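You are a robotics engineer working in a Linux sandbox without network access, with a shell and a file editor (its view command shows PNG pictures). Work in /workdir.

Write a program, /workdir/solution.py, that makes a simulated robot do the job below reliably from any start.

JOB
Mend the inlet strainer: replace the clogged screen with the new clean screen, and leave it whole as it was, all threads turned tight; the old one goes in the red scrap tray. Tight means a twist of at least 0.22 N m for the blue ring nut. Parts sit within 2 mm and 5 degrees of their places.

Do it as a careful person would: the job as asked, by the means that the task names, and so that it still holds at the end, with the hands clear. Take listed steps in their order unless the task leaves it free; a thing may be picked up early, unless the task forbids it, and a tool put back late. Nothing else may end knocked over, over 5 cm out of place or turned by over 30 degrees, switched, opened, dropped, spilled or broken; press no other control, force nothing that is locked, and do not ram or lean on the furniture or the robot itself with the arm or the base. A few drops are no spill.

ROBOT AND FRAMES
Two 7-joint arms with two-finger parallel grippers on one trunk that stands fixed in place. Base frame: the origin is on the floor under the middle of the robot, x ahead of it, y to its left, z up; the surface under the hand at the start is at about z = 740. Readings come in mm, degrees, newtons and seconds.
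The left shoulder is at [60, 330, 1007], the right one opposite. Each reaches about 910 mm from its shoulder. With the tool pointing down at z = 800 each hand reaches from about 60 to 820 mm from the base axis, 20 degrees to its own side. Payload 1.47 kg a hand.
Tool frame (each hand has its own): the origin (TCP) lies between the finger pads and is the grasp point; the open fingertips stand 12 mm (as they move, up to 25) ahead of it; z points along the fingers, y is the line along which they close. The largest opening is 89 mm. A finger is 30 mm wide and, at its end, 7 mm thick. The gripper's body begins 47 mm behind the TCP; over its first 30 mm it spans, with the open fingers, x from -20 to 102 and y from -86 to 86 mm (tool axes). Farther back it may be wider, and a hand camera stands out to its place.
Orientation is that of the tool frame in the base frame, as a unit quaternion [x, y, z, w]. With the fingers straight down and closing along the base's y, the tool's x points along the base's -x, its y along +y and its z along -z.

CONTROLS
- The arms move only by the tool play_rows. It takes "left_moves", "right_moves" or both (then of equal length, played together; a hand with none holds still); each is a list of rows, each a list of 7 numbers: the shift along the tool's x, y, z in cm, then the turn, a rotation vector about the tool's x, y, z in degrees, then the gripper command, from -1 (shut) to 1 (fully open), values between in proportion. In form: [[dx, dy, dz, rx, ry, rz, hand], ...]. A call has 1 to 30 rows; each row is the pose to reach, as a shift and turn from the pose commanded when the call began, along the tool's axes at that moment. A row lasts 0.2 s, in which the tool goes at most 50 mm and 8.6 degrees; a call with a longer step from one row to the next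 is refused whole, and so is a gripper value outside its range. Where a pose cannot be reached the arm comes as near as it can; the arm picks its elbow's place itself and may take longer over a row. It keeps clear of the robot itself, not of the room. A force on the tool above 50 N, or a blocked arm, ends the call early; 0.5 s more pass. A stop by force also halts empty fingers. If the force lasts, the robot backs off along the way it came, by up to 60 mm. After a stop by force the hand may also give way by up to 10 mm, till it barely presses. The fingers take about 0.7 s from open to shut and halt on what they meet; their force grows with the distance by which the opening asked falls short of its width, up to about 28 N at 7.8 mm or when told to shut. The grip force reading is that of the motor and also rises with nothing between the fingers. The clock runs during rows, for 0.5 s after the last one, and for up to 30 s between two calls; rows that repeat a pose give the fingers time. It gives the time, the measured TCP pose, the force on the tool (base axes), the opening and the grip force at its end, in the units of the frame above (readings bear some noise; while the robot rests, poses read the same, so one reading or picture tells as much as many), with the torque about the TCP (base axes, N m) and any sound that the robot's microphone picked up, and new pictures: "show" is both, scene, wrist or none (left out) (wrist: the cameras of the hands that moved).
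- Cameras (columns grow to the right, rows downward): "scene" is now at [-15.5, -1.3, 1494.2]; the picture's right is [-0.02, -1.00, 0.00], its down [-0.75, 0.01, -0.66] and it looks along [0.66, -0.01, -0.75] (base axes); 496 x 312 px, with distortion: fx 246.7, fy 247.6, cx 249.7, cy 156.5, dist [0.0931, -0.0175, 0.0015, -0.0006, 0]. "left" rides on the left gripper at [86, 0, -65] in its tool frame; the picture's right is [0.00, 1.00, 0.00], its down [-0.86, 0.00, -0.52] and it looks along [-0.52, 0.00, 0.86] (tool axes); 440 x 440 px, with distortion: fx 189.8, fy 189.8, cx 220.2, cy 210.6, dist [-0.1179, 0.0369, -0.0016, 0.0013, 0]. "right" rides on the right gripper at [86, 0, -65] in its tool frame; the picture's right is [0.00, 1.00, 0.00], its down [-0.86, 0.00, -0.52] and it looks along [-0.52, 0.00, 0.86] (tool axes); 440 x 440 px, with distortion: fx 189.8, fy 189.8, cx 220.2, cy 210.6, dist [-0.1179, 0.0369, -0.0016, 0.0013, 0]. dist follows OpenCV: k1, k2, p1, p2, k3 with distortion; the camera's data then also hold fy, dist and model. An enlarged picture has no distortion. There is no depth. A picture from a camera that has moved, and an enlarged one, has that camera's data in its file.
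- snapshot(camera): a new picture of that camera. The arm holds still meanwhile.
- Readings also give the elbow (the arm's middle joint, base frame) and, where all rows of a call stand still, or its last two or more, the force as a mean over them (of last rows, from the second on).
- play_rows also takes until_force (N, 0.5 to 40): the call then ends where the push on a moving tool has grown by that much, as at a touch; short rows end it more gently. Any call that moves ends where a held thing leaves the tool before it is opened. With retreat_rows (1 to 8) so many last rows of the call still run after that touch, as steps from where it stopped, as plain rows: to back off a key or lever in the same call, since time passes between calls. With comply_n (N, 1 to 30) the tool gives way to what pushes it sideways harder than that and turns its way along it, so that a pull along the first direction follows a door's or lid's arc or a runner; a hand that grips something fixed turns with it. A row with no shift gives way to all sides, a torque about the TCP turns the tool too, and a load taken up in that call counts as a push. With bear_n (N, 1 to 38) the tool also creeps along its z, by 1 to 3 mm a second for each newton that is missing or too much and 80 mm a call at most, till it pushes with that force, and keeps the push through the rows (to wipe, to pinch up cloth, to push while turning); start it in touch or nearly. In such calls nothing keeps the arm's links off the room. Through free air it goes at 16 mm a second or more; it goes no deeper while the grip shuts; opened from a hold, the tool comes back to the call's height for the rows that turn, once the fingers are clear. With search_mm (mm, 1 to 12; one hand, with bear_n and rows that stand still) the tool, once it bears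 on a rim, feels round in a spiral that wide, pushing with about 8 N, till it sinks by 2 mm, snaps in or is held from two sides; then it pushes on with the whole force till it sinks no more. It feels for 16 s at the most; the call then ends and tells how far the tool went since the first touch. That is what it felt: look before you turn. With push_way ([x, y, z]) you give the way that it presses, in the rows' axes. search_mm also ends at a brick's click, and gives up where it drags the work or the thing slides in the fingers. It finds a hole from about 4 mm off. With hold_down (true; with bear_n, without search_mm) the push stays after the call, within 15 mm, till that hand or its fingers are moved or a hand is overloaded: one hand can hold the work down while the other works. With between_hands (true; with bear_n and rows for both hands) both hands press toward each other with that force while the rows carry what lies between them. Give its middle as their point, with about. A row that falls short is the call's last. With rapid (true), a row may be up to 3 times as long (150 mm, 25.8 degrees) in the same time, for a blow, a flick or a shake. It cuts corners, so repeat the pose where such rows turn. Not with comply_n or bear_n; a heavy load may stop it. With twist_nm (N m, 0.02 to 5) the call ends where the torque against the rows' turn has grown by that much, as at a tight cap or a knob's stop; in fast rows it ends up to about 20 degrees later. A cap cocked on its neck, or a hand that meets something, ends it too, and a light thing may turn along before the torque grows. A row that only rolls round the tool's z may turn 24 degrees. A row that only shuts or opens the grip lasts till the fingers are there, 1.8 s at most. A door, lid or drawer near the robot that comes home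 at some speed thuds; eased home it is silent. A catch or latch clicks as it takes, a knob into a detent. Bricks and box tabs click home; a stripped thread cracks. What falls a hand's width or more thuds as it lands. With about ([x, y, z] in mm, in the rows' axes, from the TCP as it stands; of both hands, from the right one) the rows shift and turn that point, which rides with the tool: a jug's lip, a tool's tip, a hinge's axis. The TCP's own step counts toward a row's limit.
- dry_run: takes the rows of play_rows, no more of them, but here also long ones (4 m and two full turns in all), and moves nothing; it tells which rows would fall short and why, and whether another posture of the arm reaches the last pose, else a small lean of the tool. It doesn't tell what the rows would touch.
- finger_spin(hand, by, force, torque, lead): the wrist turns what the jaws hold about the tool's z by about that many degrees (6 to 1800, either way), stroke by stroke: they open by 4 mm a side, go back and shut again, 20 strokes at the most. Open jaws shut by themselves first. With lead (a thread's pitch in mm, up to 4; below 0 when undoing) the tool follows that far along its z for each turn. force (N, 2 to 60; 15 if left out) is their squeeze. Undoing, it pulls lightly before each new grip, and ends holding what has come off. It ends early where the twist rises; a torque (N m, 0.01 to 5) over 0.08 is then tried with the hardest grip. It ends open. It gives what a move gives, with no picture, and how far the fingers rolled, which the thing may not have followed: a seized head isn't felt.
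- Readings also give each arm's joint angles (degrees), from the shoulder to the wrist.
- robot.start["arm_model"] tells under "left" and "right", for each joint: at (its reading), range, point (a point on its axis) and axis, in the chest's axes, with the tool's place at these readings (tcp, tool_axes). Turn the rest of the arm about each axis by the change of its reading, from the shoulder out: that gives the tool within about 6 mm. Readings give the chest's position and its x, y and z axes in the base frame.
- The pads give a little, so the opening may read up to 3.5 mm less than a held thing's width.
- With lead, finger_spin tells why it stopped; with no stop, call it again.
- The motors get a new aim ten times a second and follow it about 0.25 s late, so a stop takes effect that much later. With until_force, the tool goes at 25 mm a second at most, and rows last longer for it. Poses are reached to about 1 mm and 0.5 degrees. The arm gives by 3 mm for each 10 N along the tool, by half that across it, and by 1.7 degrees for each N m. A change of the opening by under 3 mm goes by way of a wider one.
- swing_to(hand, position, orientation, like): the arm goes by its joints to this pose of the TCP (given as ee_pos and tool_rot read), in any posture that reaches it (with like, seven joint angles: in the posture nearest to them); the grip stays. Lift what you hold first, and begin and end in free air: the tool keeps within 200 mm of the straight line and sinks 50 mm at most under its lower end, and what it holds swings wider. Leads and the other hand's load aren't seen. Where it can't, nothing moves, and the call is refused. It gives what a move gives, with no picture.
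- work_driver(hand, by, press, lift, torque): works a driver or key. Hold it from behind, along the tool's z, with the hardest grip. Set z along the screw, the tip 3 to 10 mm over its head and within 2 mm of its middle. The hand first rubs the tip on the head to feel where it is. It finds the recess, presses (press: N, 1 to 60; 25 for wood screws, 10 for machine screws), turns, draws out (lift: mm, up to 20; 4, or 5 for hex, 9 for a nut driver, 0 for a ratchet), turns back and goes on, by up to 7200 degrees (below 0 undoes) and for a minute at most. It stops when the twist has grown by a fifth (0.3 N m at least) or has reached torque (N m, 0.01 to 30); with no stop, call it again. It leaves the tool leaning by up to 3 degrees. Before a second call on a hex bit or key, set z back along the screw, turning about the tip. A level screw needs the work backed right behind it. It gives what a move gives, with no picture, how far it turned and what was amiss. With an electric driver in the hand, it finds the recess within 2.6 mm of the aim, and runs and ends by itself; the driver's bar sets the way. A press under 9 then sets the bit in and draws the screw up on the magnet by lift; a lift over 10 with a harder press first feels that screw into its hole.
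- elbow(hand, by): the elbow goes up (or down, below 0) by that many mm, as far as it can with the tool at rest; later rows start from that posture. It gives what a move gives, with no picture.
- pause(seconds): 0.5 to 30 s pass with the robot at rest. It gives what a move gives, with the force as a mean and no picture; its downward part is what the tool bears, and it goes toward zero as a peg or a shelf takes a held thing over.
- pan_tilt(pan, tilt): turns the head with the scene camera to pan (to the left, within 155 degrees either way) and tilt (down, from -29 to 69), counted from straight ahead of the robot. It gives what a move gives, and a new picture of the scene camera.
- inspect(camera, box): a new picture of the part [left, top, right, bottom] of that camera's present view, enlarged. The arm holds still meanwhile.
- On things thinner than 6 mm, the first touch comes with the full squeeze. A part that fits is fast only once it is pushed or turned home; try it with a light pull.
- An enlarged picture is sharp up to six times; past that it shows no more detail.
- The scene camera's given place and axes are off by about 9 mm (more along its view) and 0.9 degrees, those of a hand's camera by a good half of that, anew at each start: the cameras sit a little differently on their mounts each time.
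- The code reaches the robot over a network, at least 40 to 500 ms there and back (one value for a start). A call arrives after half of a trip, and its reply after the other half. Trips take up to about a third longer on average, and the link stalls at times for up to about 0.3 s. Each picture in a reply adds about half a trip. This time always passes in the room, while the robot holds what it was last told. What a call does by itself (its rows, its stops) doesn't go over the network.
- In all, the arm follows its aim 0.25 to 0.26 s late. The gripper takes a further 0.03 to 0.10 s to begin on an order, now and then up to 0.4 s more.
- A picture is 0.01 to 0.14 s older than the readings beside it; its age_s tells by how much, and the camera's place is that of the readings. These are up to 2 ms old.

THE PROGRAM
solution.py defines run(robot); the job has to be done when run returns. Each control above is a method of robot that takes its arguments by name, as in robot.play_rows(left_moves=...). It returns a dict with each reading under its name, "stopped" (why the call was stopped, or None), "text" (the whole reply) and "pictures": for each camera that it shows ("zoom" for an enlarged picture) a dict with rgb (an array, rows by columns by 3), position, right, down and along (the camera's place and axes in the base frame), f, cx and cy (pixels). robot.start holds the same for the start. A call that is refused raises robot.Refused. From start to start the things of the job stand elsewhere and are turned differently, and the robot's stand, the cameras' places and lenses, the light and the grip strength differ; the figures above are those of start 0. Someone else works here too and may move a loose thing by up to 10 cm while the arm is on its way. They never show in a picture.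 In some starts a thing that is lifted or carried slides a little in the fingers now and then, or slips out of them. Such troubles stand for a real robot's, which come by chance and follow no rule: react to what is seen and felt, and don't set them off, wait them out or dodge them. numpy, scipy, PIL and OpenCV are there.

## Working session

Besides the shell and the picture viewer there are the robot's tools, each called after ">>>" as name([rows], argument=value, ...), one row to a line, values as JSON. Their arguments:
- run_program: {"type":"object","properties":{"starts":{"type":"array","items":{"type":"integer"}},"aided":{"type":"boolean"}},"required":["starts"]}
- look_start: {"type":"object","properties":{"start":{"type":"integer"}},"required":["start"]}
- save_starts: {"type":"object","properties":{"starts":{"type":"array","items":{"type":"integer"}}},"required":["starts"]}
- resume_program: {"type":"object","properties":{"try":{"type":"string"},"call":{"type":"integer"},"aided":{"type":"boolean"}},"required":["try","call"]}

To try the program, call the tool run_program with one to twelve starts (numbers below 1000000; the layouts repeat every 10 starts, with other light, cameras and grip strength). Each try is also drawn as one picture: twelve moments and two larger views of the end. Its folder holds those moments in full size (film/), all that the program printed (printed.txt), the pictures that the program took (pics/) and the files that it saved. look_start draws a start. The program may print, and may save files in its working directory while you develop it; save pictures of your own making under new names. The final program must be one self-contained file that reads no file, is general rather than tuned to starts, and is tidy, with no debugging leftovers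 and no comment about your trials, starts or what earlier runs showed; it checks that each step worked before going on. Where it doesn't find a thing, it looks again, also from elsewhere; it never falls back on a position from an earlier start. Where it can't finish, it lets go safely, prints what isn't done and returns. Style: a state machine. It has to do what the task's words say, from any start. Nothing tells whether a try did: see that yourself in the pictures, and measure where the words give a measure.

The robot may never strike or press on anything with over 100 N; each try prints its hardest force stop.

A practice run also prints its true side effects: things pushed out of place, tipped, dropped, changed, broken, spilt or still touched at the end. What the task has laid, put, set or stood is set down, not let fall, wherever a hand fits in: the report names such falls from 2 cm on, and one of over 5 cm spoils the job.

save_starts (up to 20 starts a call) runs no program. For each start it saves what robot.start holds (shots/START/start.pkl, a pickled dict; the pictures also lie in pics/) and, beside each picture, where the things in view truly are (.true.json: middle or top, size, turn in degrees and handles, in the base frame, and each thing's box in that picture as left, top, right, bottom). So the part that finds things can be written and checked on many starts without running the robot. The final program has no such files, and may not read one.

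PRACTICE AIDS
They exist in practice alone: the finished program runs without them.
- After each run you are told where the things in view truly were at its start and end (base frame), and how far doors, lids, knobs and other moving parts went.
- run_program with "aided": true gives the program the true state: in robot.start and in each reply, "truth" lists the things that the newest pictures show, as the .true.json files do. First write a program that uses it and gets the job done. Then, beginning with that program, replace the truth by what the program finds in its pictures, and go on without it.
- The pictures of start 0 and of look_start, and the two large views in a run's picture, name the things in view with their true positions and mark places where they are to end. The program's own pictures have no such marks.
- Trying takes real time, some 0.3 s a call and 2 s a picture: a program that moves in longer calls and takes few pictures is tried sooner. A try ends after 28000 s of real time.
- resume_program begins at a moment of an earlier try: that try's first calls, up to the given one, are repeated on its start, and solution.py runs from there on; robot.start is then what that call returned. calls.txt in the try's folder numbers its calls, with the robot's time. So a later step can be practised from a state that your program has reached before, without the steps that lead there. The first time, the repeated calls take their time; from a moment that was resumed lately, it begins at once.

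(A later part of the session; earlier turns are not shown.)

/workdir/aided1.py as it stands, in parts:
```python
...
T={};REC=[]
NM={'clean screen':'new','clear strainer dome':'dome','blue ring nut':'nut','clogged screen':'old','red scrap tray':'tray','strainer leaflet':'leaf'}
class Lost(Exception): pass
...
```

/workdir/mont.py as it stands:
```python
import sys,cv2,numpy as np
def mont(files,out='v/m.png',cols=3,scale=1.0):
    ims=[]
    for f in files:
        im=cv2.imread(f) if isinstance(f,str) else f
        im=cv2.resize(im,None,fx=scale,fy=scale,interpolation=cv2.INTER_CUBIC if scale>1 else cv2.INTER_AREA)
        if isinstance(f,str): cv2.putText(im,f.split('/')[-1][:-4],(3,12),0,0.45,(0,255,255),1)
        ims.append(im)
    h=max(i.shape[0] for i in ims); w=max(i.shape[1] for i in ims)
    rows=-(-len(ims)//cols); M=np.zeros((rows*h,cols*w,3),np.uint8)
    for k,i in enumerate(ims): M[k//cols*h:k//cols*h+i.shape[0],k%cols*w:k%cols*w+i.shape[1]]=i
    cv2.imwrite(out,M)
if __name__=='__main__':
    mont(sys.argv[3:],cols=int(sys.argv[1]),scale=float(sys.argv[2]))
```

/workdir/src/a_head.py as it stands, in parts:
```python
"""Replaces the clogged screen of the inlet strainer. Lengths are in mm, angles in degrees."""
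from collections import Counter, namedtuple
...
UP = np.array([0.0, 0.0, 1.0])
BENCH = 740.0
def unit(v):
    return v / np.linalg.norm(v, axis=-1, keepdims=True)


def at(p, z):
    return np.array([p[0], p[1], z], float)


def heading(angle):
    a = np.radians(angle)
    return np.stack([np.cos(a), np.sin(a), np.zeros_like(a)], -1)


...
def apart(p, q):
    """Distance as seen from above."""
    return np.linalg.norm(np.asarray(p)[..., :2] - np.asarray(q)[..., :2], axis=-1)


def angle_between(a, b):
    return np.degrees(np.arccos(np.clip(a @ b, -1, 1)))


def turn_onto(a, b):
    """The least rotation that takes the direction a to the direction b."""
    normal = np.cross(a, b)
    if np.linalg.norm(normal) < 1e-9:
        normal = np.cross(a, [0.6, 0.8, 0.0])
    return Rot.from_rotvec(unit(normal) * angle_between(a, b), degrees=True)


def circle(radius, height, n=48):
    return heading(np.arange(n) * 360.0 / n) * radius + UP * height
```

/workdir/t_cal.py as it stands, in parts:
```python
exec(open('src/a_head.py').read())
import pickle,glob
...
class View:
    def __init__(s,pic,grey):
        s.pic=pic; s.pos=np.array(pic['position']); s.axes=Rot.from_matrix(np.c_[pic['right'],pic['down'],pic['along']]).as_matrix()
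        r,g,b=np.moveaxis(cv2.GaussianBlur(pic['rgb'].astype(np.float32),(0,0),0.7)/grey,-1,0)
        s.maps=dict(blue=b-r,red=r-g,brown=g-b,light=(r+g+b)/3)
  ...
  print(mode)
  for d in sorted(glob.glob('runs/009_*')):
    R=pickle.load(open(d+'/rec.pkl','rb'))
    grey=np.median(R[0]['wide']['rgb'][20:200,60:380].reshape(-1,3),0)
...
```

```bash
cd /workdir; cat > src/b_vision.py <<'E'


class Pose(namedtuple('Pose', 'p r')):
    """A place and a rotation; the z axis points to a part's top, or along the fingers."""

    @property
    def axis(self):
        return self.r.apply(UP)

    def place(self, points):
        return self.r.apply(points) + self.p

    def then(self, other):
        return Pose(self.place(other.p), self.r * other.r)

    def inverse(self):
        return Pose(-self.r.inv().apply(self.p), self.r.inv())

    def shifted(self, by):
        return Pose(self.p + by, self.r)

    def at_height(self, z):
        return Pose(at(self.p, z), self.r)

    def twisted(self, twist):
        return Pose(self.p + twist[:3], Rot.from_rotvec(twist[3:]) * self.r)


def yawed(angle):
    return Rot.from_euler('z', angle, degrees=True)


def standing(p, z, yaw=0.0):
    return Pose(at(p, z), yawed(yaw))


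# ---------------------------------------------------------------- pictures

class View:
    """A picture with its camera's pose, split into colour channels relative to the bench's grey."""

    def __init__(self, picture, camera, grey, on_hand):
        self.camera = camera
        self.focal = np.array([picture['f'], picture.get('fy', picture['f'])])
        self.centre = np.array([picture['cx'], picture['cy']])
        self.dist = np.array(picture.get('dist', np.zeros(5)), float)
        rgb = cv2.GaussianBlur(np.asarray(picture['rgb'], np.float32), (0, 0), 0.7)
        r, g, b = np.moveaxis(rgb / np.float32(grey), -1, 0)
        self.channels = {
            'light': (r + g + b) / 3,
            'blue': np.maximum(b - r, 0),
            'tint': np.clip(b - r, -0.03, 0.13),
            'red': np.maximum(r - g, 0),
            'brown': np.clip((g - b) / (g + b + 0.1), 0, 0.15)}
        self.clear = np.ones(r.shape, bool)
        if on_hand:
            gripper_row = self.centre[1] + 0.62 * self.focal[1]
            self.clear[max(0, int(gripper_row)):] = False

    def ideal(self, points):
        d = (points - self.camera.p) @ self.camera.r.as_matrix()
        return d[..., :2] / np.maximum(d[..., 2:], 1.0)

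    def project(self, points):
        x, y = np.moveaxis(np.clip(self.ideal(points), -2, 2), -1, 0)
        if self.dist.any():
            k1, k2, p1, p2, k3 = self.dist
            r2 = x * x + y * y
            gain = 1 + r2 * (k1 + r2 * (k2 + r2 * k3))
            x, y = (x * gain + 2 * p1 * x * y + p2 * (r2 + 2 * x * x),
                    y * gain + 2 * p2 * x * y + p1 * (r2 + 2 * y * y))
        return np.stack([x, y], -1) * self.focal + self.centre

    def on_level(self, pixel, z):
        """The point at height z that a pixel shows, or None if it looks over the bench."""
        xy = ((np.array(pixel) - self.centre) / self.focal).reshape(1, 1, 2)
        ray = self.camera.r.apply(np.append(cv2.undistortPoints(xy, np.eye(3), self.dist), 1))
        return self.camera.p + ray * (z - self.camera.p[2]) / ray[2] if ray[2] < -0.2 else None

    def sample(self, channel, points, order=1):
        """The channel's values where the points show; NaN where they are out of sight."""
        u, v = np.moveaxis(self.project(points), -1, 0)
        image = np.where(self.clear, self.channels[channel], np.nan)
        return ndimage.map_coordinates(image, [v, u], order=order, cval=np.nan)

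    def outline(self, points, spacing):
        """Marks along the outline of a convex body, and the outward direction at each."""
        corners = points[cv2.convexHull(np.float32(self.ideal(points)), returnPoints=False).ravel()]
        sides = np.roll(corners, -1, 0) - corners
        lengths = np.linalg.norm(np.cross(sides, unit(corners - self.camera.p)), axis=1)
        ends = np.cumsum(lengths)
        run = np.arange(spacing / 2, ends[-1], spacing)
        i = np.searchsorted(ends, run)
        marks = corners[i] + sides[i] * (1 - (ends[i] - run) / lengths[i])[:, None]
        out = unit(np.cross(sides[i], marks - self.camera.p))
        return marks, out * np.sign(np.sum(out * (marks - points.mean(0)), 1))[:, None]

    def covers(self, points, marks):
        """Which marks show inside the outline of a convex body."""
        hull = cv2.convexHull(np.float32(self.ideal(points) * 1000))
        return np.array([cv2.pointPolygonTest(hull, (float(x), float(y)), False) > 0
                         for x, y in self.ideal(marks) * 1000], bool)


# ---------------------------------------------------------------- things

def turned(*profile):
    """Points on a body of revolution, given as (radius, height) pairs."""
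    return np.vstack([circle(radius, height) for radius, height in profile])


def keep(edge, mask):
    return edge[0][mask], edge[1][mask]


class Thing:
    """Something with a known outline that stands out in one colour channel."""
    spacing = 1.5     # between marks on the outline
    slack = 0.9       # how far an edge may lie from its mark
    scatter = 24.0    # how far its middle may lie from the middle of its blob

    def edges(self, view, pose):
        return [view.outline(pose.place(self.body), self.spacing)]

    def marks(self, view, pose):
        return tuple(np.vstack(side) for side in zip(*self.edges(view, pose)))

    def rest(self, p, rotation, floor):
        return Pose(at(p, floor - rotation.apply(self.body)[:, 2].min()), rotation)


class Tray(Thing):
    name, channel, contrast, area = 'scrap tray', 'red', 0.12, (2500, 30000)
    spacing, slack, scatter = 4.0, 2.5, 48.0
    half = np.array([52.5, 65.0, 17.5])
    floor = BENCH + 4.0
    body = half * [(x, y, z) for x in (-1, 1) for y in (-1, 1) for z in (-1, 1)]

    def blobs(self, channels):
        return channels['red'] > 0.2

    def attitudes(self):
        return [yawed(yaw) for yaw in range(0, 180, 10)]

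    def holds(self, pose, point):
        return bool(np.all(np.abs(pose.inverse().place(point))[:2] < self.half[:2] - 5))


class Leaflet(Thing):
    """The leaning card behind the strainer; its origin is the middle of its foot."""
    channel, contrast, spacing = 'light', 0.08, 8.0
    width, height, lean = 420.0, 265.0, 0.5

    def card(self, height):
        return np.array([(self.lean * z, y * self.width / 2, z) for y in (-1, 1) for z in (0, height)])

    def edges(self, view, pose):
        edge = view.outline(pose.place(self.card(110.0)), self.spacing)
        return [keep(edge, edge[0][:, 2] < pose.p[2] + 109.0)]


class Part(Thing):
    """A round part of the strainer.

    seat: height of its middle over the bench when fitted; grip: height of the TCP over its middle;
    clears: height over the bench of what it has to be lifted over; lying: slope of its axis on its side.
    """
    lying = 0.0

    def attitudes(self):
        axes = [UP, -UP] + [unit(heading(float(a)) + self.lying * UP) for a in range(0, 360, 15)]
        return [turn_onto(UP, axis) for axis in axes]

    def hole(self, view, pose, radius, height):
        marks, out = view.outline(pose.place(circle(radius, height)), self.spacing)
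        return marks, -out

    @staticmethod
    def near_side(view, pose, edge):
        local = pose.inverse()
        return keep(edge, unit(local.place(edge[0])[:, :2]) @ unit(local.place(view.camera.p)[:2]) > 0.4)


class Nut(Part):
    name, channel, contrast, area = 'ring nut', 'blue', 0.1, (450, 5000)
    radius, half, seat, grip, clears, opening = 29.0, 9.0, 47.0, 15.5, 104.0, 82.0
    body = turned((28.85, -9), (28.85, 9))

    def blobs(self, channels):
        return channels['blue'] > np.maximum(0.2, 0.55 * channels['light'])

    def edges(self, view, pose):
        hole = self.hole(view, pose, 19.85, 9)
        return super().edges(view, pose) + [self.near_side(view, pose, hole)]


class FittedNut(Nut):
    """The nut on the strainer, where the dome hides its far side."""
    name = 'strainer'

    def attitudes(self):
        return [Rot.identity()]

    def edges(self, view, pose):
        dome = pose.place(turned((19, 9), (21, 30), (21, 57)))
        return [keep(edge, ~view.covers(dome, edge[0])) for edge in super().edges(view, pose)]


class Dome(Part):
    name, channel, contrast, area = 'dome', 'tint', 0.02, (700, 5000)
    radius, half, seat, grip, clears, opening = 19.0, 29.0, 75.0, 7.0, 96.0, 62.0
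    lying = -0.07
    flange = turned((22.4, -29), (22.4, -24))
    barrel = turned((18.9, -24), (18.9, 25.5), (16.5, 29))
    body = np.vstack([flange, barrel])

    def blobs(self, channels):
        strong = ndimage.binary_dilation(NUT.blobs(channels), iterations=3)
        return ndimage.binary_opening((channels['tint'] > 0.07) & ~strong, iterations=2)

    def edges(self, view, pose):
        solids = pose.place(self.flange), pose.place(self.barrel)
        outlines = [view.outline(solid, self.spacing) for solid in solids]
        return [keep(edge, ~view.covers(other, edge[0])) for edge, other in zip(outlines, solids[::-1])]


class Screen(Part):
    radius, half, seat, grip, clears, opening = 13.5, 25.0, 71.0, 13.0, 56.0, 48.0
    cap = turned((13.4, 20), (13.4, 23.5), (12, 25))
    foot = turned((13.4, -25), (13.4, -20))
    mesh = turned((12.6, -20), (12.6, 20))
    body = np.vstack([cap, foot])


class CloggedScreen(Screen):
    name, channel, contrast, area = 'clogged screen', 'brown', 0.04, (300, 2500)
    slack = 1.3

    def blobs(self, channels):
        return (channels['brown'] > 0.07) & (channels['red'] > 0.03)


class CleanScreen(Screen):
    name, channel, contrast, area = 'clean screen', 'light', 0.05, (50, 2000)
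    scatter = 30.0

    def blobs(self, channels):
        light = channels['light']
        around = cv2.medianBlur(np.uint8(np.clip(light * 100, 0, 255)), 61) / 100
        return (light > 1.13 * around) & (light > 0.95) & (channels['brown'] < 0.06)

    def edges(self, view, pose):
        """The outlines of its two white ends, and of the hole where the open end shows."""
        camera_height = pose.inverse().place(view.camera.p)[2]
        found = [self.hole(view, pose, 9.8, -25)] if camera_height < -45 else []
        for band, end in ((self.cap, 1), (self.foot, -1)):
            edge = view.outline(pose.place(band), self.spacing)
            if camera_height * end < 20:
                edge = keep(edge, ~view.covers(pose.place(self.mesh), edge[0]))
                found.append(self.near_side(view, pose, self.hole(view, pose, 12.6, 20 * end)))
            found.append(edge)
        return found


NUT, STRAINER, DOME, OLD, NEW = Nut(), FittedNut(), Dome(), CloggedScreen(), CleanScreen()
TRAY, LEAFLET = Tray(), Leaflet()


# ---------------------------------------------------------------- fitting outlines to pictures

Fit = namedtuple('Fit', 'pose quality evidence')
GOOD = 0.6    # share of an outline that has to be found in the picture


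def slide(direction, spread):
    return np.r_[np.asarray(direction) * spread, 0, 0, 0]


def swivel(axis, spread):
    return np.r_[0, 0, 0, np.asarray(axis) * np.radians(spread)]


ACROSS = [slide([1, 0, 0], 30), slide([0, 1, 0], 30)]
ON_BENCH = ACROSS + [swivel(UP, 20)]


def find_edges(view, thing, marks, out, reach):
    """For each mark, how far outward the clearest edge lies, and whether there is one."""
    pixel = np.linalg.norm(marks.mean(0) - view.camera.p) / view.focal[0]
    step = pixel / 2
    count = int(reach / step) + 3
    offsets = np.arange(-count, count + 1) * step
    along = np.cross(out, unit(marks - view.camera.p))
    lines = marks[:, None] + offsets[:, None] * out[:, None]
    values = np.mean([view.sample(thing.channel, lines + k * thing.spacing * along[:, None])
                      for k in (-0.4, -0.2, 0, 0.2, 0.4)], 0)
    drop = np.nan_to_num(-8 * ndimage.gaussian_filter1d(values, 2.5, axis=1, order=1, mode='nearest'))
    row = np.arange(len(marks))
    best = (drop * (1 - 0.4 * (offsets / offsets[-1]) ** 2))[:, 1:-1].argmax(1) + 1
    before, peak, after = drop[row, best - 1], drop[row, best], drop[row, best + 1]
    fine = np.clip(0.5 * (before - after) / np.minimum(before - 2 * peak + after, -1e-9), -1, 1)
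    return offsets[best] + fine * step, peak > thing.contrast


def leverage(marks, out, about):
    """How far a twist about a point moves each mark outward."""
    return np.c_[out, np.cross(marks - about, out)]


def robust_step(matrix, misses, so_far, scale):
    """A least-squares step that discounts outliers; the unknowns have unit spread about zero."""
    step = np.zeros(len(so_far))
    for _ in range(5):
        weight = 1 / (scale ** 2 + (misses - matrix @ step) ** 2) / 4
        normal = matrix.T @ (matrix * weight[:, None]) + np.eye(len(step))
        step = np.linalg.solve(normal, matrix.T @ (weight * misses) - so_far)
    return step


def refine(view, thing, pose, freedoms, reaches=(4, 3, 2, 1.2, 1.2)):
    """Moves the pose, within the given freedoms, till the outline lies on the picture's edges."""
    basis = np.array(freedoms).T
    total = np.zeros(len(freedoms))
    for reach in np.array(reaches) * thing.slack:
        marks, out = thing.marks(view, pose)
        misses, seen = find_edges(view, thing, marks, out, reach)
        step = robust_step(leverage(marks, out, pose.p)[seen] @ basis, misses[seen], total, reach / 5)
        total += step
        pose = pose.twisted(basis @ step)
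    misses, seen = find_edges(view, thing, *thing.marks(view, pose), 1.6 * thing.slack)
    hits = seen & (np.abs(misses) < thing.slack)
    return Fit(pose, hits.mean(), np.sum(hits - GOOD))


def sweep(views, thing, pose, shifts, probe):
    """The shift of the pose at which the outline stands out most, with its score."""
    score = 0.0
    for view in views:
        marks, out = thing.marks(view, pose)
        points = marks[::2] + shifts[:, None]
        inner, outer = (view.sample(thing.channel, points + k * probe * out[::2], 0) for k in (-1, 1))
        score = score + np.nan_to_num(np.clip((inner - outer) / thing.contrast / 3, -0.5, 1)).mean(1)
    return score.max() / len(views), pose.shifted(shifts[score.argmax()])


def grid(span, step, first=(1, 0, 0), second=(0, 1, 0)):
    ticks = np.arange(-span, span + step / 2, step)
    return np.array([(a, b) for a in ticks for b in ticks]) @ np.array([first, second], float)


def recognise(view, thing, near, floor):
    """The best fit of the thing resting in any attitude near a point."""
    step = thing.scatter / 12
    shifts = grid(thing.scatter, step)
    guesses = [sweep([view], thing, thing.rest(near, r, floor), shifts, 0.8 * step) for r in thing.attitudes()]
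    guesses.sort(key=lambda guess: -guess[0])
    return max((refine(view, thing, pose, ON_BENCH) for _, pose in guesses[:6]), key=lambda fit: fit.evidence)


def spots(view, thing, z):
    """Where patches of the thing's colour and size would be, if they were at height z."""
    mask = np.uint8(thing.blobs(view.channels) & view.clear)
    _, _, stats, middles = cv2.connectedComponentsWithStats(mask)
    found = []
    for pixels, middle in zip(stats[1:, cv2.CC_STAT_AREA], middles[1:]):
        corners = [view.on_level(middle + d, z) for d in ((0, 0), (1, 0), (0, 1))] if pixels > 5 else [None]
        if all(corner is not None for corner in corners):
            p, right, down = corners
            area = pixels * abs(np.cross(right - p, down - p) @ unit(p - view.camera.p))
            if thing.area[0] < area < thing.area[1]:
                found.append(p)
    return found


def find_leaflet(views, strainer):
    """The leaflet's pose behind the strainer, or None."""
    shifts = grid(300, 12)
    shifts = shifts[np.abs(shifts[:, 0]) <= 150]
    middle = strainer + [200, 0, 0]
    score, pose = max((sweep(views, LEAFLET, standing(middle, BENCH, yaw), shifts, 9)
                       for yaw in range(-21, 22, 3)), key=lambda guess: guess[0])
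    return pose if score > 0.15 else None


def calibrate(views, pose):
    """Fits the fitted nut's place and the hand camera's error on its mount to pictures from several sides.

    Returns the nut's fit and the correction to the camera's pose, in the camera's own axes.
    """
    spread = np.r_[5.0, 5.0, 5.0, np.radians([0.5, 0.5, 0.5]), 30.0, 30.0]
    given = [view.camera for view in views]
    total = np.zeros(8)
    for reach in (12, 9, 6, 4, 2, 1.2, 1.2):
        rows, all_misses = [], []
        for view in views:
            marks, out = STRAINER.marks(view, pose)
            misses, seen = find_edges(view, STRAINER, marks, out, reach)
            own_axes = np.kron(np.eye(2), view.camera.r.as_matrix())
            rows.append(np.c_[-leverage(marks, out, view.camera.p) @ own_axes, out[:, :2]][seen])
            all_misses.append(misses[seen])
        step = robust_step(np.vstack(rows) * spread, np.concatenate(all_misses), total, reach / 8)
        total += step
        pose = pose.shifted(at((step * spread)[6:], 0))
        correction = Pose(np.zeros(3), Rot.identity()).twisted((total * spread)[:6])
        for view, camera in zip(views, given):
            view.camera = camera.then(correction)
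    quality = min(refine(view, STRAINER, pose, ACROSS, ()).quality for view in views)
    return Fit(pose, quality, 0.0), correction
E
sed -i '/least_squares/d' src/a_head.py
cat > t_vis.py <<'E'
exec(open('src/a_head.py').read()+open('src/b_vision.py').read())
import pickle,glob,time,sys
from mont import mont
np.set_printoptions(precision=1,suppress=True,linewidth=170)
def campose(p): return Pose(np.array(p['position'],float),Rot.from_matrix(np.c_[p['right'],p['down'],p['along']]))
def draw(pic,v,th,pose,txt=''):
    im=np.ascontiguousarray(pic['rgb'][...,::-1])
    for u in v.project(th.marks(v,pose)[0]): cv2.circle(im,(int(u[0]*4),int(u[1]*4)),4,(0,255,0),-1,shift=2)
    cv2.putText(im,txt,(3,20),0,0.6,(0,255,255),1); return im
TH=dict(nut=NUT,dome=DOME,old=OLD,new=NEW,tray=TRAY)
def load(d):
    R=pickle.load(open(d+'/rec.pkl','rb'))
    grey=np.median(R[0]['wide']['rgb'][20:200,60:380].reshape(-1,3),0)
    cal=[r for r in R if r['tag']=='cal']
    bias=np.mean([r['zoom']['position']-r['p']-Rot.from_quat(r['q']).apply([86.3,0,-65]) for r in cal],0)
    V=[View(r['zoom'],campose(r['zoom']).shifted(-bias),grey,True) for r in cal]
    c0=cal[0]['truth']['nut'][0]
    fit,cor=calibrate(V,standing(c0+[3,-3,0],787))
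    return R,fit,cor,c0,lambda p:View(p,campose(p).shifted(-bias).then(cor),grey,True)
if __name__=='__main__':
  from collections import defaultdict
  S=defaultdict(list);ims=[]
  for d in sorted(glob.glob('runs/009_*')+glob.glob('runs/010_*')):
    R,fit,cor,c0,mk=load(d); S['cal'].append(np.r_[fit.pose.p-c0,0,fit.quality])
    for r in R:
        n,*k=r['tag'].split()
        if not k: continue
        k=k[0]; th=TH[n]; v=mk(r['zoom']); c,tilt,_=r['truth'][n]
        if k in('look','near','between','parked','fallen'):
            if k!='fallen' and apart(c,r['p'])>20: continue
            f=recognise(v,th,c+[7,-5,0],744 if (n,k)==('old','parked') else 740)
            sp=spots(mk(r['wide']),th,740+th.half*1.5)
            if k not in('between','near') and not any(apart(s,c)<th.scatter for s in sp): print('no spot',d,r['tag'],[apart(s,c).round() for s in sp])
        elif k=='held':
            T=Rot.from_quat(r['q']).as_matrix()
            f=refine(v,th,standing(c+T[:,0]*1.5,c[2]+1.5),[slide(T[:,0],4),slide(T[:,2],4),slide(T[:,1],1),swivel(T[:,1],4)])
        else: f=refine(v,th,standing(c,c[2]),ACROSS)
        e=np.r_[f.pose.p-c,angle_between(f.pose.axis,UP)-tilt,f.quality]; S[r['tag']].append(e)
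        if np.abs(e[:3]).max()>2.5 or abs(e[3])>4 or f.quality<.6: print(d,r['tag'],e); ims.append(draw(r['zoom'],v,th,f.pose,r['tag']))
  for k,v in S.items():
    v=np.array(v); print(k,len(v),'mean',v.mean(0)[:4],'sd',v.std(0)[:4],'q',round(v[:,4].min(),2),round(v[:,4].mean(),2))
  if ims: mont(ims[::max(1,len(ims)//12)][:12],cols=6,scale=.7)
E
time python3 t_vis.py | tail -50
```

```text
runs/009_start13 dome held [ 3.7  2.8 -2.2  8.7  0.6]
runs/009_start3 dome held [ 5.4  1.9 -4.6  6.8  0.5]
runs/009_start3 old parked [  1.3   0.1   0.  180.    1. ]
runs/009_start3 new between [ 37.8  23.3 -11.6  90.    0.4]
runs/009_start3 new held [-2.5 -1.3  3.8  3.   0.8]
runs/009_start5 dome held [ 3.7  1.3 -3.2  5.1  0.5]
runs/009_start5 old parked [  0.4  -0.2   0.  180.    1. ]
runs/009_start5 new between [  5.   20.7 -11.6  90.    0.3]
runs/009_start5 new held [ 0.1 -3.4  3.5  3.3  0.8]
runs/009_start6 dome held [ 0.4 -0.2 -1.2  1.5  0.6]
runs/009_start6 old parked [  0.3  -0.1   0.  180.    1. ]
runs/009_start6 new between [ 36.9  20.6 -11.6  90.    0.4]
runs/009_start6 new held [-3.2 -1.6  3.7  3.1  0.8]
runs/009_start7 dome held [ 3.6  1.7 -3.6  7.5  0.5]
runs/009_start8 dome held [ 2.5  1.9 -3.8  1.3  0.5]
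runs/009_start8 old held [-0.1  0.5 -2.5  1.2  0.8]
runs/009_start8 old parked [  0.4  -0.4   0.  180.    1. ]
runs/009_start8 new held [-0.9 -3.9  3.5  2.9  0.8]
runs/009_start8 dome held [ 2.   1.4 -3.8  0.8  0.6]
runs/009_start9 dome held [ 1.   0.6 -1.2  0.3  0.5]
runs/009_start9 new between [-24.1   3.3 -11.6  90.    0.3]
runs/009_start9 new held [ 3.4 -0.4  2.9  3.   0.8]
runs/009_start9 dome held [ 4.6  2.8 -5.3  7.4  0.6]
runs/010_start20 dome held [ 3.9  2.3 -3.   8.2  0.5]
runs/010_start23 dome held [ 2.3  2.2 -3.3  0.4  0.5]
runs/010_start31 dome held [ 4.   1.8 -3.1  6.5  0.6]
cal 16 mean [ 0.1 -0.   0.   0. ] sd [0.2 0.1 0.  0. ] q 0.99 1.0
nut held 27 mean [ 0.2  0.2 -0.8  0.1] sd [0.5 0.4 0.3 0.5] q 0.93 0.99
nut parked 16 mean [0. 0. 0. 0.] sd [0.5 0.3 0.  0. ] q 0.97 0.98
dome held 27 mean [ 2.5  1.4 -2.7  3.5] sd [1.5 0.9 1.4 3. ] q 0.45 0.58
dome parked 16 mean [ 0.1 -0.   0.   0. ] sd [0.4 0.3 0.  0. ] q 0.99 1.0
old seated 12 mean [ 0.6 -0.2  0.   0. ] sd [0.3 0.2 0.  0. ] q 0.94 1.0
old held 12 mean [ 0.1 -0.  -1.5  0.7] sd [0.6 0.6 1.1 0.7] q 0.75 0.84
old parked 12 mean [  0.4  -0.1   0.  120. ] sd [ 0.4  0.4  0.  84.9] q 0.97 1.0
new look 12 mean [0.1 0.1 0.  0. ] sd [0.4 0.3 0.  0. ] q 0.93 0.98
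new near 11 mean [0.1 0.1 0.  0. ] sd [0.4 0.3 0.  0. ] q 0.79 0.9
new between 11 mean [ 8.5  9.9 -8.4 65.5] sd [24.2  9.9  5.2 40.1] q 0.25 0.51
new held 11 mean [-0.4 -1.7  3.6  3. ] sd [2.7 1.4 0.4 0.2] q 0.75 0.78
new seated 11 mean [-0.   0.1  0.   0. ] sd [0.4 0.3 0.  0. ] q 0.87 0.91
dome look 13 mean [ 0.1 -0.   0.   0. ] sd [0.4 0.3 0.  0. ] q 1.0 1.0
dome near 11 mean [ 0.  -0.1  0.   0. ] sd [0.4 0.3 0.  0. ] q 0.99 1.0
dome between 11 mean [-0.1 -0.   0.   0. ] sd [0.3 0.4 0.  0. ] q 0.74 0.8
dome seated 11 mean [0. 0. 0. 0.] sd [0.5 0.4 0.  0. ] q 0.86 0.95
nut look 11 mean [0. 0. 0. 0.] sd [0.5 0.2 0.  0. ] q 0.98 0.99
nut near 11 mean [-0.1 -0.2  0.   0. ] sd [0.6 0.1 0.  0. ] q 0.99 0.99
nut between 11 mean [-0.3 -0.3  0.   0. ] sd [0.6 0.3 0.  0. ] q 0.97 0.99
old fallen 8 mean [ 0.   0.1 -0.6 -0. ] sd [0.6 0.7 0.  0. ] q 1.0 1.0
new fallen 8 mean [ 0.2  0.3 -0.6  0. ] sd [0.6 0.7 0.  0. ] q 0.98 0.99
dome fallen 12 mean [-0.   0.2 -0.2  0. ] sd [0.5 0.7 0.2 0. ] q 0.97 1.0
nut fallen 14 mean [0.1 0.4 0.  0. ] sd [0.5 0.5 0.  0. ] q 0.9 0.96
real	0m53.422s
user	0m52.930s
sys	0m0.349s
```

```bash
cd /workdir && ls && cat src/a_head.py && cat src/b_vision.py
```

```text
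aided1.py
kin.py
lib0.py
mont.py
pics
runs
shots
slides.py
solution.py
src
start0
t_cal.py
t_vis.py
v
"""Replaces the clogged screen of the inlet strainer. Lengths are in mm, angles in degrees."""
from collections import Counter, namedtuple

import cv2
import numpy as np
from scipy import ndimage
from scipy.spatial.transform import Rotation as Rot

UP = np.array([0.0, 0.0, 1.0])
BENCH = 740.0


def unit(v):
    return v / np.linalg.norm(v, axis=-1, keepdims=True)


def at(p, z):
    return np.array([p[0], p[1], z], float)


def heading(angle):
    a = np.radians(angle)
    return np.stack([np.cos(a), np.sin(a), np.zeros_like(a)], -1)


def bearing(v):
    return np.degrees(np.arctan2(v[1], v[0]))


def apart(p, q):
    """Distance as seen from above."""
    return np.linalg.norm(np.asarray(p)[..., :2] - np.asarray(q)[..., :2], axis=-1)


def angle_between(a, b):
    return np.degrees(np.arccos(np.clip(a @ b, -1, 1)))


def turn_onto(a, b):
    """The least rotation that takes the direction a to the direction b."""
    normal = np.cross(a, b)
    if np.linalg.norm(normal) < 1e-9:
        normal = np.cross(a, [0.6, 0.8, 0.0])
    return Rot.from_rotvec(unit(normal) * angle_between(a, b), degrees=True)


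def circle(radius, height, n=48):
    return heading(np.arange(n) * 360.0 / n) * radius + UP * height


class Pose(namedtuple('Pose', 'p r')):
    """A place and a rotation; the z axis points to a part's top, or along the fingers."""

    @property
    def axis(self):
        return self.r.apply(UP)

    def place(self, points):
        return self.r.apply(points) + self.p

    def then(self, other):
        return Pose(self.place(other.p), self.r * other.r)

    def inverse(self):
        return Pose(-self.r.inv().apply(self.p), self.r.inv())

    def shifted(self, by):
        return Pose(self.p + by, self.r)

    def at_height(self, z):
        return Pose(at(self.p, z), self.r)

    def twisted(self, twist):
        return Pose(self.p + twist[:3], Rot.from_rotvec(twist[3:]) * self.r)


def yawed(angle):
    return Rot.from_euler('z', angle, degrees=True)


def standing(p, z, yaw=0.0):
    return Pose(at(p, z), yawed(yaw))


# ---------------------------------------------------------------- pictures

class View:
    """A picture with its camera's pose, split into colour channels relative to the bench's grey."""

    def __init__(self, picture, camera, grey, on_hand):
        self.camera = camera
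        self.focal = np.array([picture['f'], picture.get('fy', picture['f'])])
        self.centre = np.array([picture['cx'], picture['cy']])
        self.dist = np.array(picture.get('dist', np.zeros(5)), float)
        rgb = cv2.GaussianBlur(np.asarray(picture['rgb'], np.float32), (0, 0), 0.7)
        r, g, b = np.moveaxis(rgb / np.float32(grey), -1, 0)
        self.channels = {
            'light': (r + g + b) / 3,
            'blue': np.maximum(b - r, 0),
            'tint': np.clip(b - r, -0.03, 0.13),
            'red': np.maximum(r - g, 0),
            'brown': np.clip((g - b) / (g + b + 0.1), 0, 0.15)}
        self.clear = np.ones(r.shape, bool)
        if on_hand:
            gripper_row = self.centre[1] + 0.62 * self.focal[1]
            self.clear[max(0, int(gripper_row)):] = False

    def ideal(self, points):
        d = (points - self.camera.p) @ self.camera.r.as_matrix()
        return d[..., :2] / np.maximum(d[..., 2:], 1.0)

    def project(self, points):
        x, y = np.moveaxis(np.clip(self.ideal(points), -2, 2), -1, 0)
        if self.dist.any():
            k1, k2, p1, p2, k3 = self.dist
            r2 = x * x + y * y
            gain = 1 + r2 * (k1 + r2 * (k2 + r2 * k3))
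            x, y = (x * gain + 2 * p1 * x * y + p2 * (r2 + 2 * x * x),
                    y * gain + 2 * p2 * x * y + p1 * (r2 + 2 * y * y))
        return np.stack([x, y], -1) * self.focal + self.centre

    def on_level(self, pixel, z):
        """The point at height z that a pixel shows, or None if it looks over the bench."""
        xy = ((np.array(pixel) - self.centre) / self.focal).reshape(1, 1, 2)
        ray = self.camera.r.apply(np.append(cv2.undistortPoints(xy, np.eye(3), self.dist), 1))
        return self.camera.p + ray * (z - self.camera.p[2]) / ray[2] if ray[2] < -0.2 else None

    def sample(self, channel, points, order=1):
        """The channel's values where the points show; NaN where they are out of sight."""
        u, v = np.moveaxis(self.project(points), -1, 0)
        image = np.where(self.clear, self.channels[channel], np.nan)
        return ndimage.map_coordinates(image, [v, u], order=order, cval=np.nan)

    def outline(self, points, spacing):
        """Marks along the outline of a convex body, and the outward direction at each."""
        corners = points[cv2.convexHull(np.float32(self.ideal(points)), returnPoints=False).ravel()]
        sides = np.roll(corners, -1, 0) - corners
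        lengths = np.linalg.norm(np.cross(sides, unit(corners - self.camera.p)), axis=1)
        ends = np.cumsum(lengths)
        run = np.arange(spacing / 2, ends[-1], spacing)
        i = np.searchsorted(ends, run)
        marks = corners[i] + sides[i] * (1 - (ends[i] - run) / lengths[i])[:, None]
        out = unit(np.cross(sides[i], marks - self.camera.p))
        return marks, out * np.sign(np.sum(out * (marks - points.mean(0)), 1))[:, None]

    def covers(self, points, marks):
        """Which marks show inside the outline of a convex body."""
        hull = cv2.convexHull(np.float32(self.ideal(points) * 1000))
        return np.array([cv2.pointPolygonTest(hull, (float(x), float(y)), False) > 0
                         for x, y in self.ideal(marks) * 1000], bool)


# ---------------------------------------------------------------- things

def turned(*profile):
    """Points on a body of revolution, given as (radius, height) pairs."""
    return np.vstack([circle(radius, height) for radius, height in profile])


def keep(edge, mask):
    return edge[0][mask], edge[1][mask]


class Thing:
    """Something with a known outline that stands out in one colour channel."""
    spacing = 1.5     # between marks on the outline
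    slack = 0.9       # how far an edge may lie from its mark
    scatter = 24.0    # how far its middle may lie from the middle of its blob

    def edges(self, view, pose):
        return [view.outline(pose.place(self.body), self.spacing)]

    def marks(self, view, pose):
        return tuple(np.vstack(side) for side in zip(*self.edges(view, pose)))

    def rest(self, p, rotation, floor):
        return Pose(at(p, floor - rotation.apply(self.body)[:, 2].min()), rotation)


class Tray(Thing):
    name, channel, contrast, area = 'scrap tray', 'red', 0.12, (2500, 30000)
    spacing, slack, scatter = 4.0, 2.5, 48.0
    half = np.array([52.5, 65.0, 17.5])
    floor = BENCH + 4.0
    body = half * [(x, y, z) for x in (-1, 1) for y in (-1, 1) for z in (-1, 1)]

    def blobs(self, channels):
        return channels['red'] > 0.2

    def attitudes(self):
        return [yawed(yaw) for yaw in range(0, 180, 10)]

    def holds(self, pose, point):
        return bool(np.all(np.abs(pose.inverse().place(point))[:2] < self.half[:2] - 5))


class Leaflet(Thing):
    """The leaning card behind the strainer; its origin is the middle of its foot."""
    channel, contrast, spacing = 'light', 0.08, 8.0
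    width, height, lean = 420.0, 265.0, 0.5

    def card(self, height):
        return np.array([(self.lean * z, y * self.width / 2, z) for y in (-1, 1) for z in (0, height)])

    def edges(self, view, pose):
        edge = view.outline(pose.place(self.card(110.0)), self.spacing)
        return [keep(edge, edge[0][:, 2] < pose.p[2] + 109.0)]


class Part(Thing):
    """A round part of the strainer.

    seat: height of its middle over the bench when fitted; grip: height of the TCP over its middle;
    clears: height over the bench of what it has to be lifted over; lying: slope of its axis on its side.
    """
    lying = 0.0

    def attitudes(self):
        axes = [UP, -UP] + [unit(heading(float(a)) + self.lying * UP) for a in range(0, 360, 15)]
        return [turn_onto(UP, axis) for axis in axes]

    def hole(self, view, pose, radius, height):
        marks, out = view.outline(pose.place(circle(radius, height)), self.spacing)
        return marks, -out

    @staticmethod
    def near_side(view, pose, edge):
        local = pose.inverse()
        return keep(edge, unit(local.place(edge[0])[:, :2]) @ unit(local.place(view.camera.p)[:2]) > 0.4)


class Nut(Part):
    name, channel, contrast, area = 'ring nut', 'blue', 0.1, (450, 5000)
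    radius, half, seat, grip, clears, opening = 29.0, 9.0, 47.0, 15.5, 104.0, 82.0
    body = turned((28.85, -9), (28.85, 9))

    def blobs(self, channels):
        return channels['blue'] > np.maximum(0.2, 0.55 * channels['light'])

    def edges(self, view, pose):
        hole = self.hole(view, pose, 19.85, 9)
        return super().edges(view, pose) + [self.near_side(view, pose, hole)]


class FittedNut(Nut):
    """The nut on the strainer, where the dome hides its far side."""
    name = 'strainer'

    def attitudes(self):
        return [Rot.identity()]

    def edges(self, view, pose):
        dome = pose.place(turned((19, 9), (21, 30), (21, 57)))
        return [keep(edge, ~view.covers(dome, edge[0])) for edge in super().edges(view, pose)]


class Dome(Part):
    name, channel, contrast, area = 'dome', 'tint', 0.02, (700, 5000)
    radius, half, seat, grip, clears, opening = 19.0, 29.0, 75.0, 7.0, 96.0, 62.0
    lying = -0.07
    flange = turned((22.4, -29), (22.4, -24))
    barrel = turned((18.9, -24), (18.9, 25.5), (16.5, 29))
    body = np.vstack([flange, barrel])

    def blobs(self, channels):
        strong = ndimage.binary_dilation(NUT.blobs(channels), iterations=3)
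        return ndimage.binary_opening((channels['tint'] > 0.07) & ~strong, iterations=2)

    def edges(self, view, pose):
        solids = pose.place(self.flange), pose.place(self.barrel)
        outlines = [view.outline(solid, self.spacing) for solid in solids]
        return [keep(edge, ~view.covers(other, edge[0])) for edge, other in zip(outlines, solids[::-1])]


class Screen(Part):
    radius, half, seat, grip, clears, opening = 13.5, 25.0, 71.0, 13.0, 56.0, 48.0
    cap = turned((13.4, 20), (13.4, 23.5), (12, 25))
    foot = turned((13.4, -25), (13.4, -20))
    mesh = turned((12.6, -20), (12.6, 20))
    body = np.vstack([cap, foot])


class CloggedScreen(Screen):
    name, channel, contrast, area = 'clogged screen', 'brown', 0.04, (300, 2500)
    slack = 1.3

    def blobs(self, channels):
        return (channels['brown'] > 0.07) & (channels['red'] > 0.03)


class CleanScreen(Screen):
    name, channel, contrast, area = 'clean screen', 'light', 0.05, (50, 2000)
    scatter = 30.0

    def blobs(self, channels):
        light = channels['light']
        around = cv2.medianBlur(np.uint8(np.clip(light * 100, 0, 255)), 61) / 100
        return (light > 1.13 * around) & (light > 0.95) & (channels['brown'] < 0.06)

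    def edges(self, view, pose):
        """The outlines of its two white ends, and of the hole where the open end shows."""
        camera_height = pose.inverse().place(view.camera.p)[2]
        found = [self.hole(view, pose, 9.8, -25)] if camera_height < -45 else []
        for band, end in ((self.cap, 1), (self.foot, -1)):
            edge = view.outline(pose.place(band), self.spacing)
            if camera_height * end < 20:
                edge = keep(edge, ~view.covers(pose.place(self.mesh), edge[0]))
                found.append(self.near_side(view, pose, self.hole(view, pose, 12.6, 20 * end)))
            found.append(edge)
        return found


NUT, STRAINER, DOME, OLD, NEW = Nut(), FittedNut(), Dome(), CloggedScreen(), CleanScreen()
TRAY, LEAFLET = Tray(), Leaflet()


# ---------------------------------------------------------------- fitting outlines to pictures

Fit = namedtuple('Fit', 'pose quality evidence')
GOOD = 0.6    # share of an outline that has to be found in the picture


def slide(direction, spread):
    return np.r_[np.asarray(direction) * spread, 0, 0, 0]


def swivel(axis, spread):
    return np.r_[0, 0, 0, np.asarray(axis) * np.radians(spread)]


ACROSS = [slide([1, 0, 0], 30), slide([0, 1, 0], 30)]
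ON_BENCH = ACROSS + [swivel(UP, 20)]


def find_edges(view, thing, marks, out, reach):
    """For each mark, how far outward the clearest edge lies, and whether there is one."""
    pixel = np.linalg.norm(marks.mean(0) - view.camera.p) / view.focal[0]
    step = pixel / 2
    count = int(reach / step) + 3
    offsets = np.arange(-count, count + 1) * step
    along = np.cross(out, unit(marks - view.camera.p))
    lines = marks[:, None] + offsets[:, None] * out[:, None]
    values = np.mean([view.sample(thing.channel, lines + k * thing.spacing * along[:, None])
                      for k in (-0.4, -0.2, 0, 0.2, 0.4)], 0)
    drop = np.nan_to_num(-8 * ndimage.gaussian_filter1d(values, 2.5, axis=1, order=1, mode='nearest'))
    row = np.arange(len(marks))
    best = (drop * (1 - 0.4 * (offsets / offsets[-1]) ** 2))[:, 1:-1].argmax(1) + 1
    before, peak, after = drop[row, best - 1], drop[row, best], drop[row, best + 1]
    fine = np.clip(0.5 * (before - after) / np.minimum(before - 2 * peak + after, -1e-9), -1, 1)
    return offsets[best] + fine * step, peak > thing.contrast


def leverage(marks, out, about):
    """How far a twist about a point moves each mark outward."""
    return np.c_[out, np.cross(marks - about, out)]


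def robust_step(matrix, misses, so_far, scale):
    """A least-squares step that discounts outliers; the unknowns have unit spread about zero."""
    step = np.zeros(len(so_far))
    for _ in range(5):
        weight = 1 / (scale ** 2 + (misses - matrix @ step) ** 2) / 4
        normal = matrix.T @ (matrix * weight[:, None]) + np.eye(len(step))
        step = np.linalg.solve(normal, matrix.T @ (weight * misses) - so_far)
    return step


def refine(view, thing, pose, freedoms, reaches=(4, 3, 2, 1.2, 1.2)):
    """Moves the pose, within the given freedoms, till the outline lies on the picture's edges."""
    basis = np.array(freedoms).T
    total = np.zeros(len(freedoms))
    for reach in np.array(reaches) * thing.slack:
        marks, out = thing.marks(view, pose)
        misses, seen = find_edges(view, thing, marks, out, reach)
        step = robust_step(leverage(marks, out, pose.p)[seen] @ basis, misses[seen], total, reach / 5)
        total += step
        pose = pose.twisted(basis @ step)
    misses, seen = find_edges(view, thing, *thing.marks(view, pose), 1.6 * thing.slack)
    hits = seen & (np.abs(misses) < thing.slack)
    return Fit(pose, hits.mean(), np.sum(hits - GOOD))


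def sweep(views, thing, pose, shifts, probe):
    """The shift of the pose at which the outline stands out most, with its score."""
    score = 0.0
    for view in views:
        marks, out = thing.marks(view, pose)
        points = marks[::2] + shifts[:, None]
        inner, outer = (view.sample(thing.channel, points + k * probe * out[::2], 0) for k in (-1, 1))
        score = score + np.nan_to_num(np.clip((inner - outer) / thing.contrast / 3, -0.5, 1)).mean(1)
    return score.max() / len(views), pose.shifted(shifts[score.argmax()])


def grid(span, step, first=(1, 0, 0), second=(0, 1, 0)):
    ticks = np.arange(-span, span + step / 2, step)
    return np.array([(a, b) for a in ticks for b in ticks]) @ np.array([first, second], float)


def recognise(view, thing, near, floor):
    """The best fit of the thing resting in any attitude near a point."""
    step = thing.scatter / 12
    shifts = grid(thing.scatter, step)
    guesses = [sweep([view], thing, thing.rest(near, r, floor), shifts, 0.8 * step) for r in thing.attitudes()]
    guesses.sort(key=lambda guess: -guess[0])
    return max((refine(view, thing, pose, ON_BENCH) for _, pose in guesses[:6]), key=lambda fit: fit.evidence)


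def spots(view, thing, z):
    """Where patches of the thing's colour and size would be, if they were at height z."""
    mask = np.uint8(thing.blobs(view.channels) & view.clear)
    _, _, stats, middles = cv2.connectedComponentsWithStats(mask)
    found = []
    for pixels, middle in zip(stats[1:, cv2.CC_STAT_AREA], middles[1:]):
        corners = [view.on_level(middle + d, z) for d in ((0, 0), (1, 0), (0, 1))] if pixels > 5 else [None]
        if all(corner is not None for corner in corners):
            p, right, down = corners
            area = pixels * abs(np.cross(right - p, down - p) @ unit(p - view.camera.p))
            if thing.area[0] < area < thing.area[1]:
                found.append(p)
    return found


def find_leaflet(views, strainer):
    """The leaflet's pose behind the strainer, or None."""
    shifts = grid(300, 12)
    shifts = shifts[np.abs(shifts[:, 0]) <= 150]
    middle = strainer + [200, 0, 0]
    score, pose = max((sweep(views, LEAFLET, standing(middle, BENCH, yaw), shifts, 9)
                       for yaw in range(-21, 22, 3)), key=lambda guess: guess[0])
    return pose if score > 0.15 else None


def calibrate(views, pose):
    """Fits the fitted nut's place and the hand camera's error on its mount to pictures from several sides.

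    Returns the nut's fit and the correction to the camera's pose, in the camera's own axes.
    """
    spread = np.r_[5.0, 5.0, 5.0, np.radians([0.5, 0.5, 0.5]), 30.0, 30.0]
    given = [view.camera for view in views]
    total = np.zeros(8)
    for reach in (12, 9, 6, 4, 2, 1.2, 1.2):
        rows, all_misses = [], []
        for view in views:
            marks, out = STRAINER.marks(view, pose)
            misses, seen = find_edges(view, STRAINER, marks, out, reach)
            own_axes = np.kron(np.eye(2), view.camera.r.as_matrix())
            rows.append(np.c_[-leverage(marks, out, view.camera.p) @ own_axes, out[:, :2]][seen])
            all_misses.append(misses[seen])
        step = robust_step(np.vstack(rows) * spread, np.concatenate(all_misses), total, reach / 8)
        total += step
        pose = pose.shifted(at((step * spread)[6:], 0))
        correction = Pose(np.zeros(3), Rot.identity()).twisted((total * spread)[:6])
        for view, camera in zip(views, given):
            view.camera = camera.then(correction)
    quality = min(refine(view, STRAINER, pose, ACROSS, ()).quality for view in views)
    return Fit(pose, quality, 0.0), correction
```

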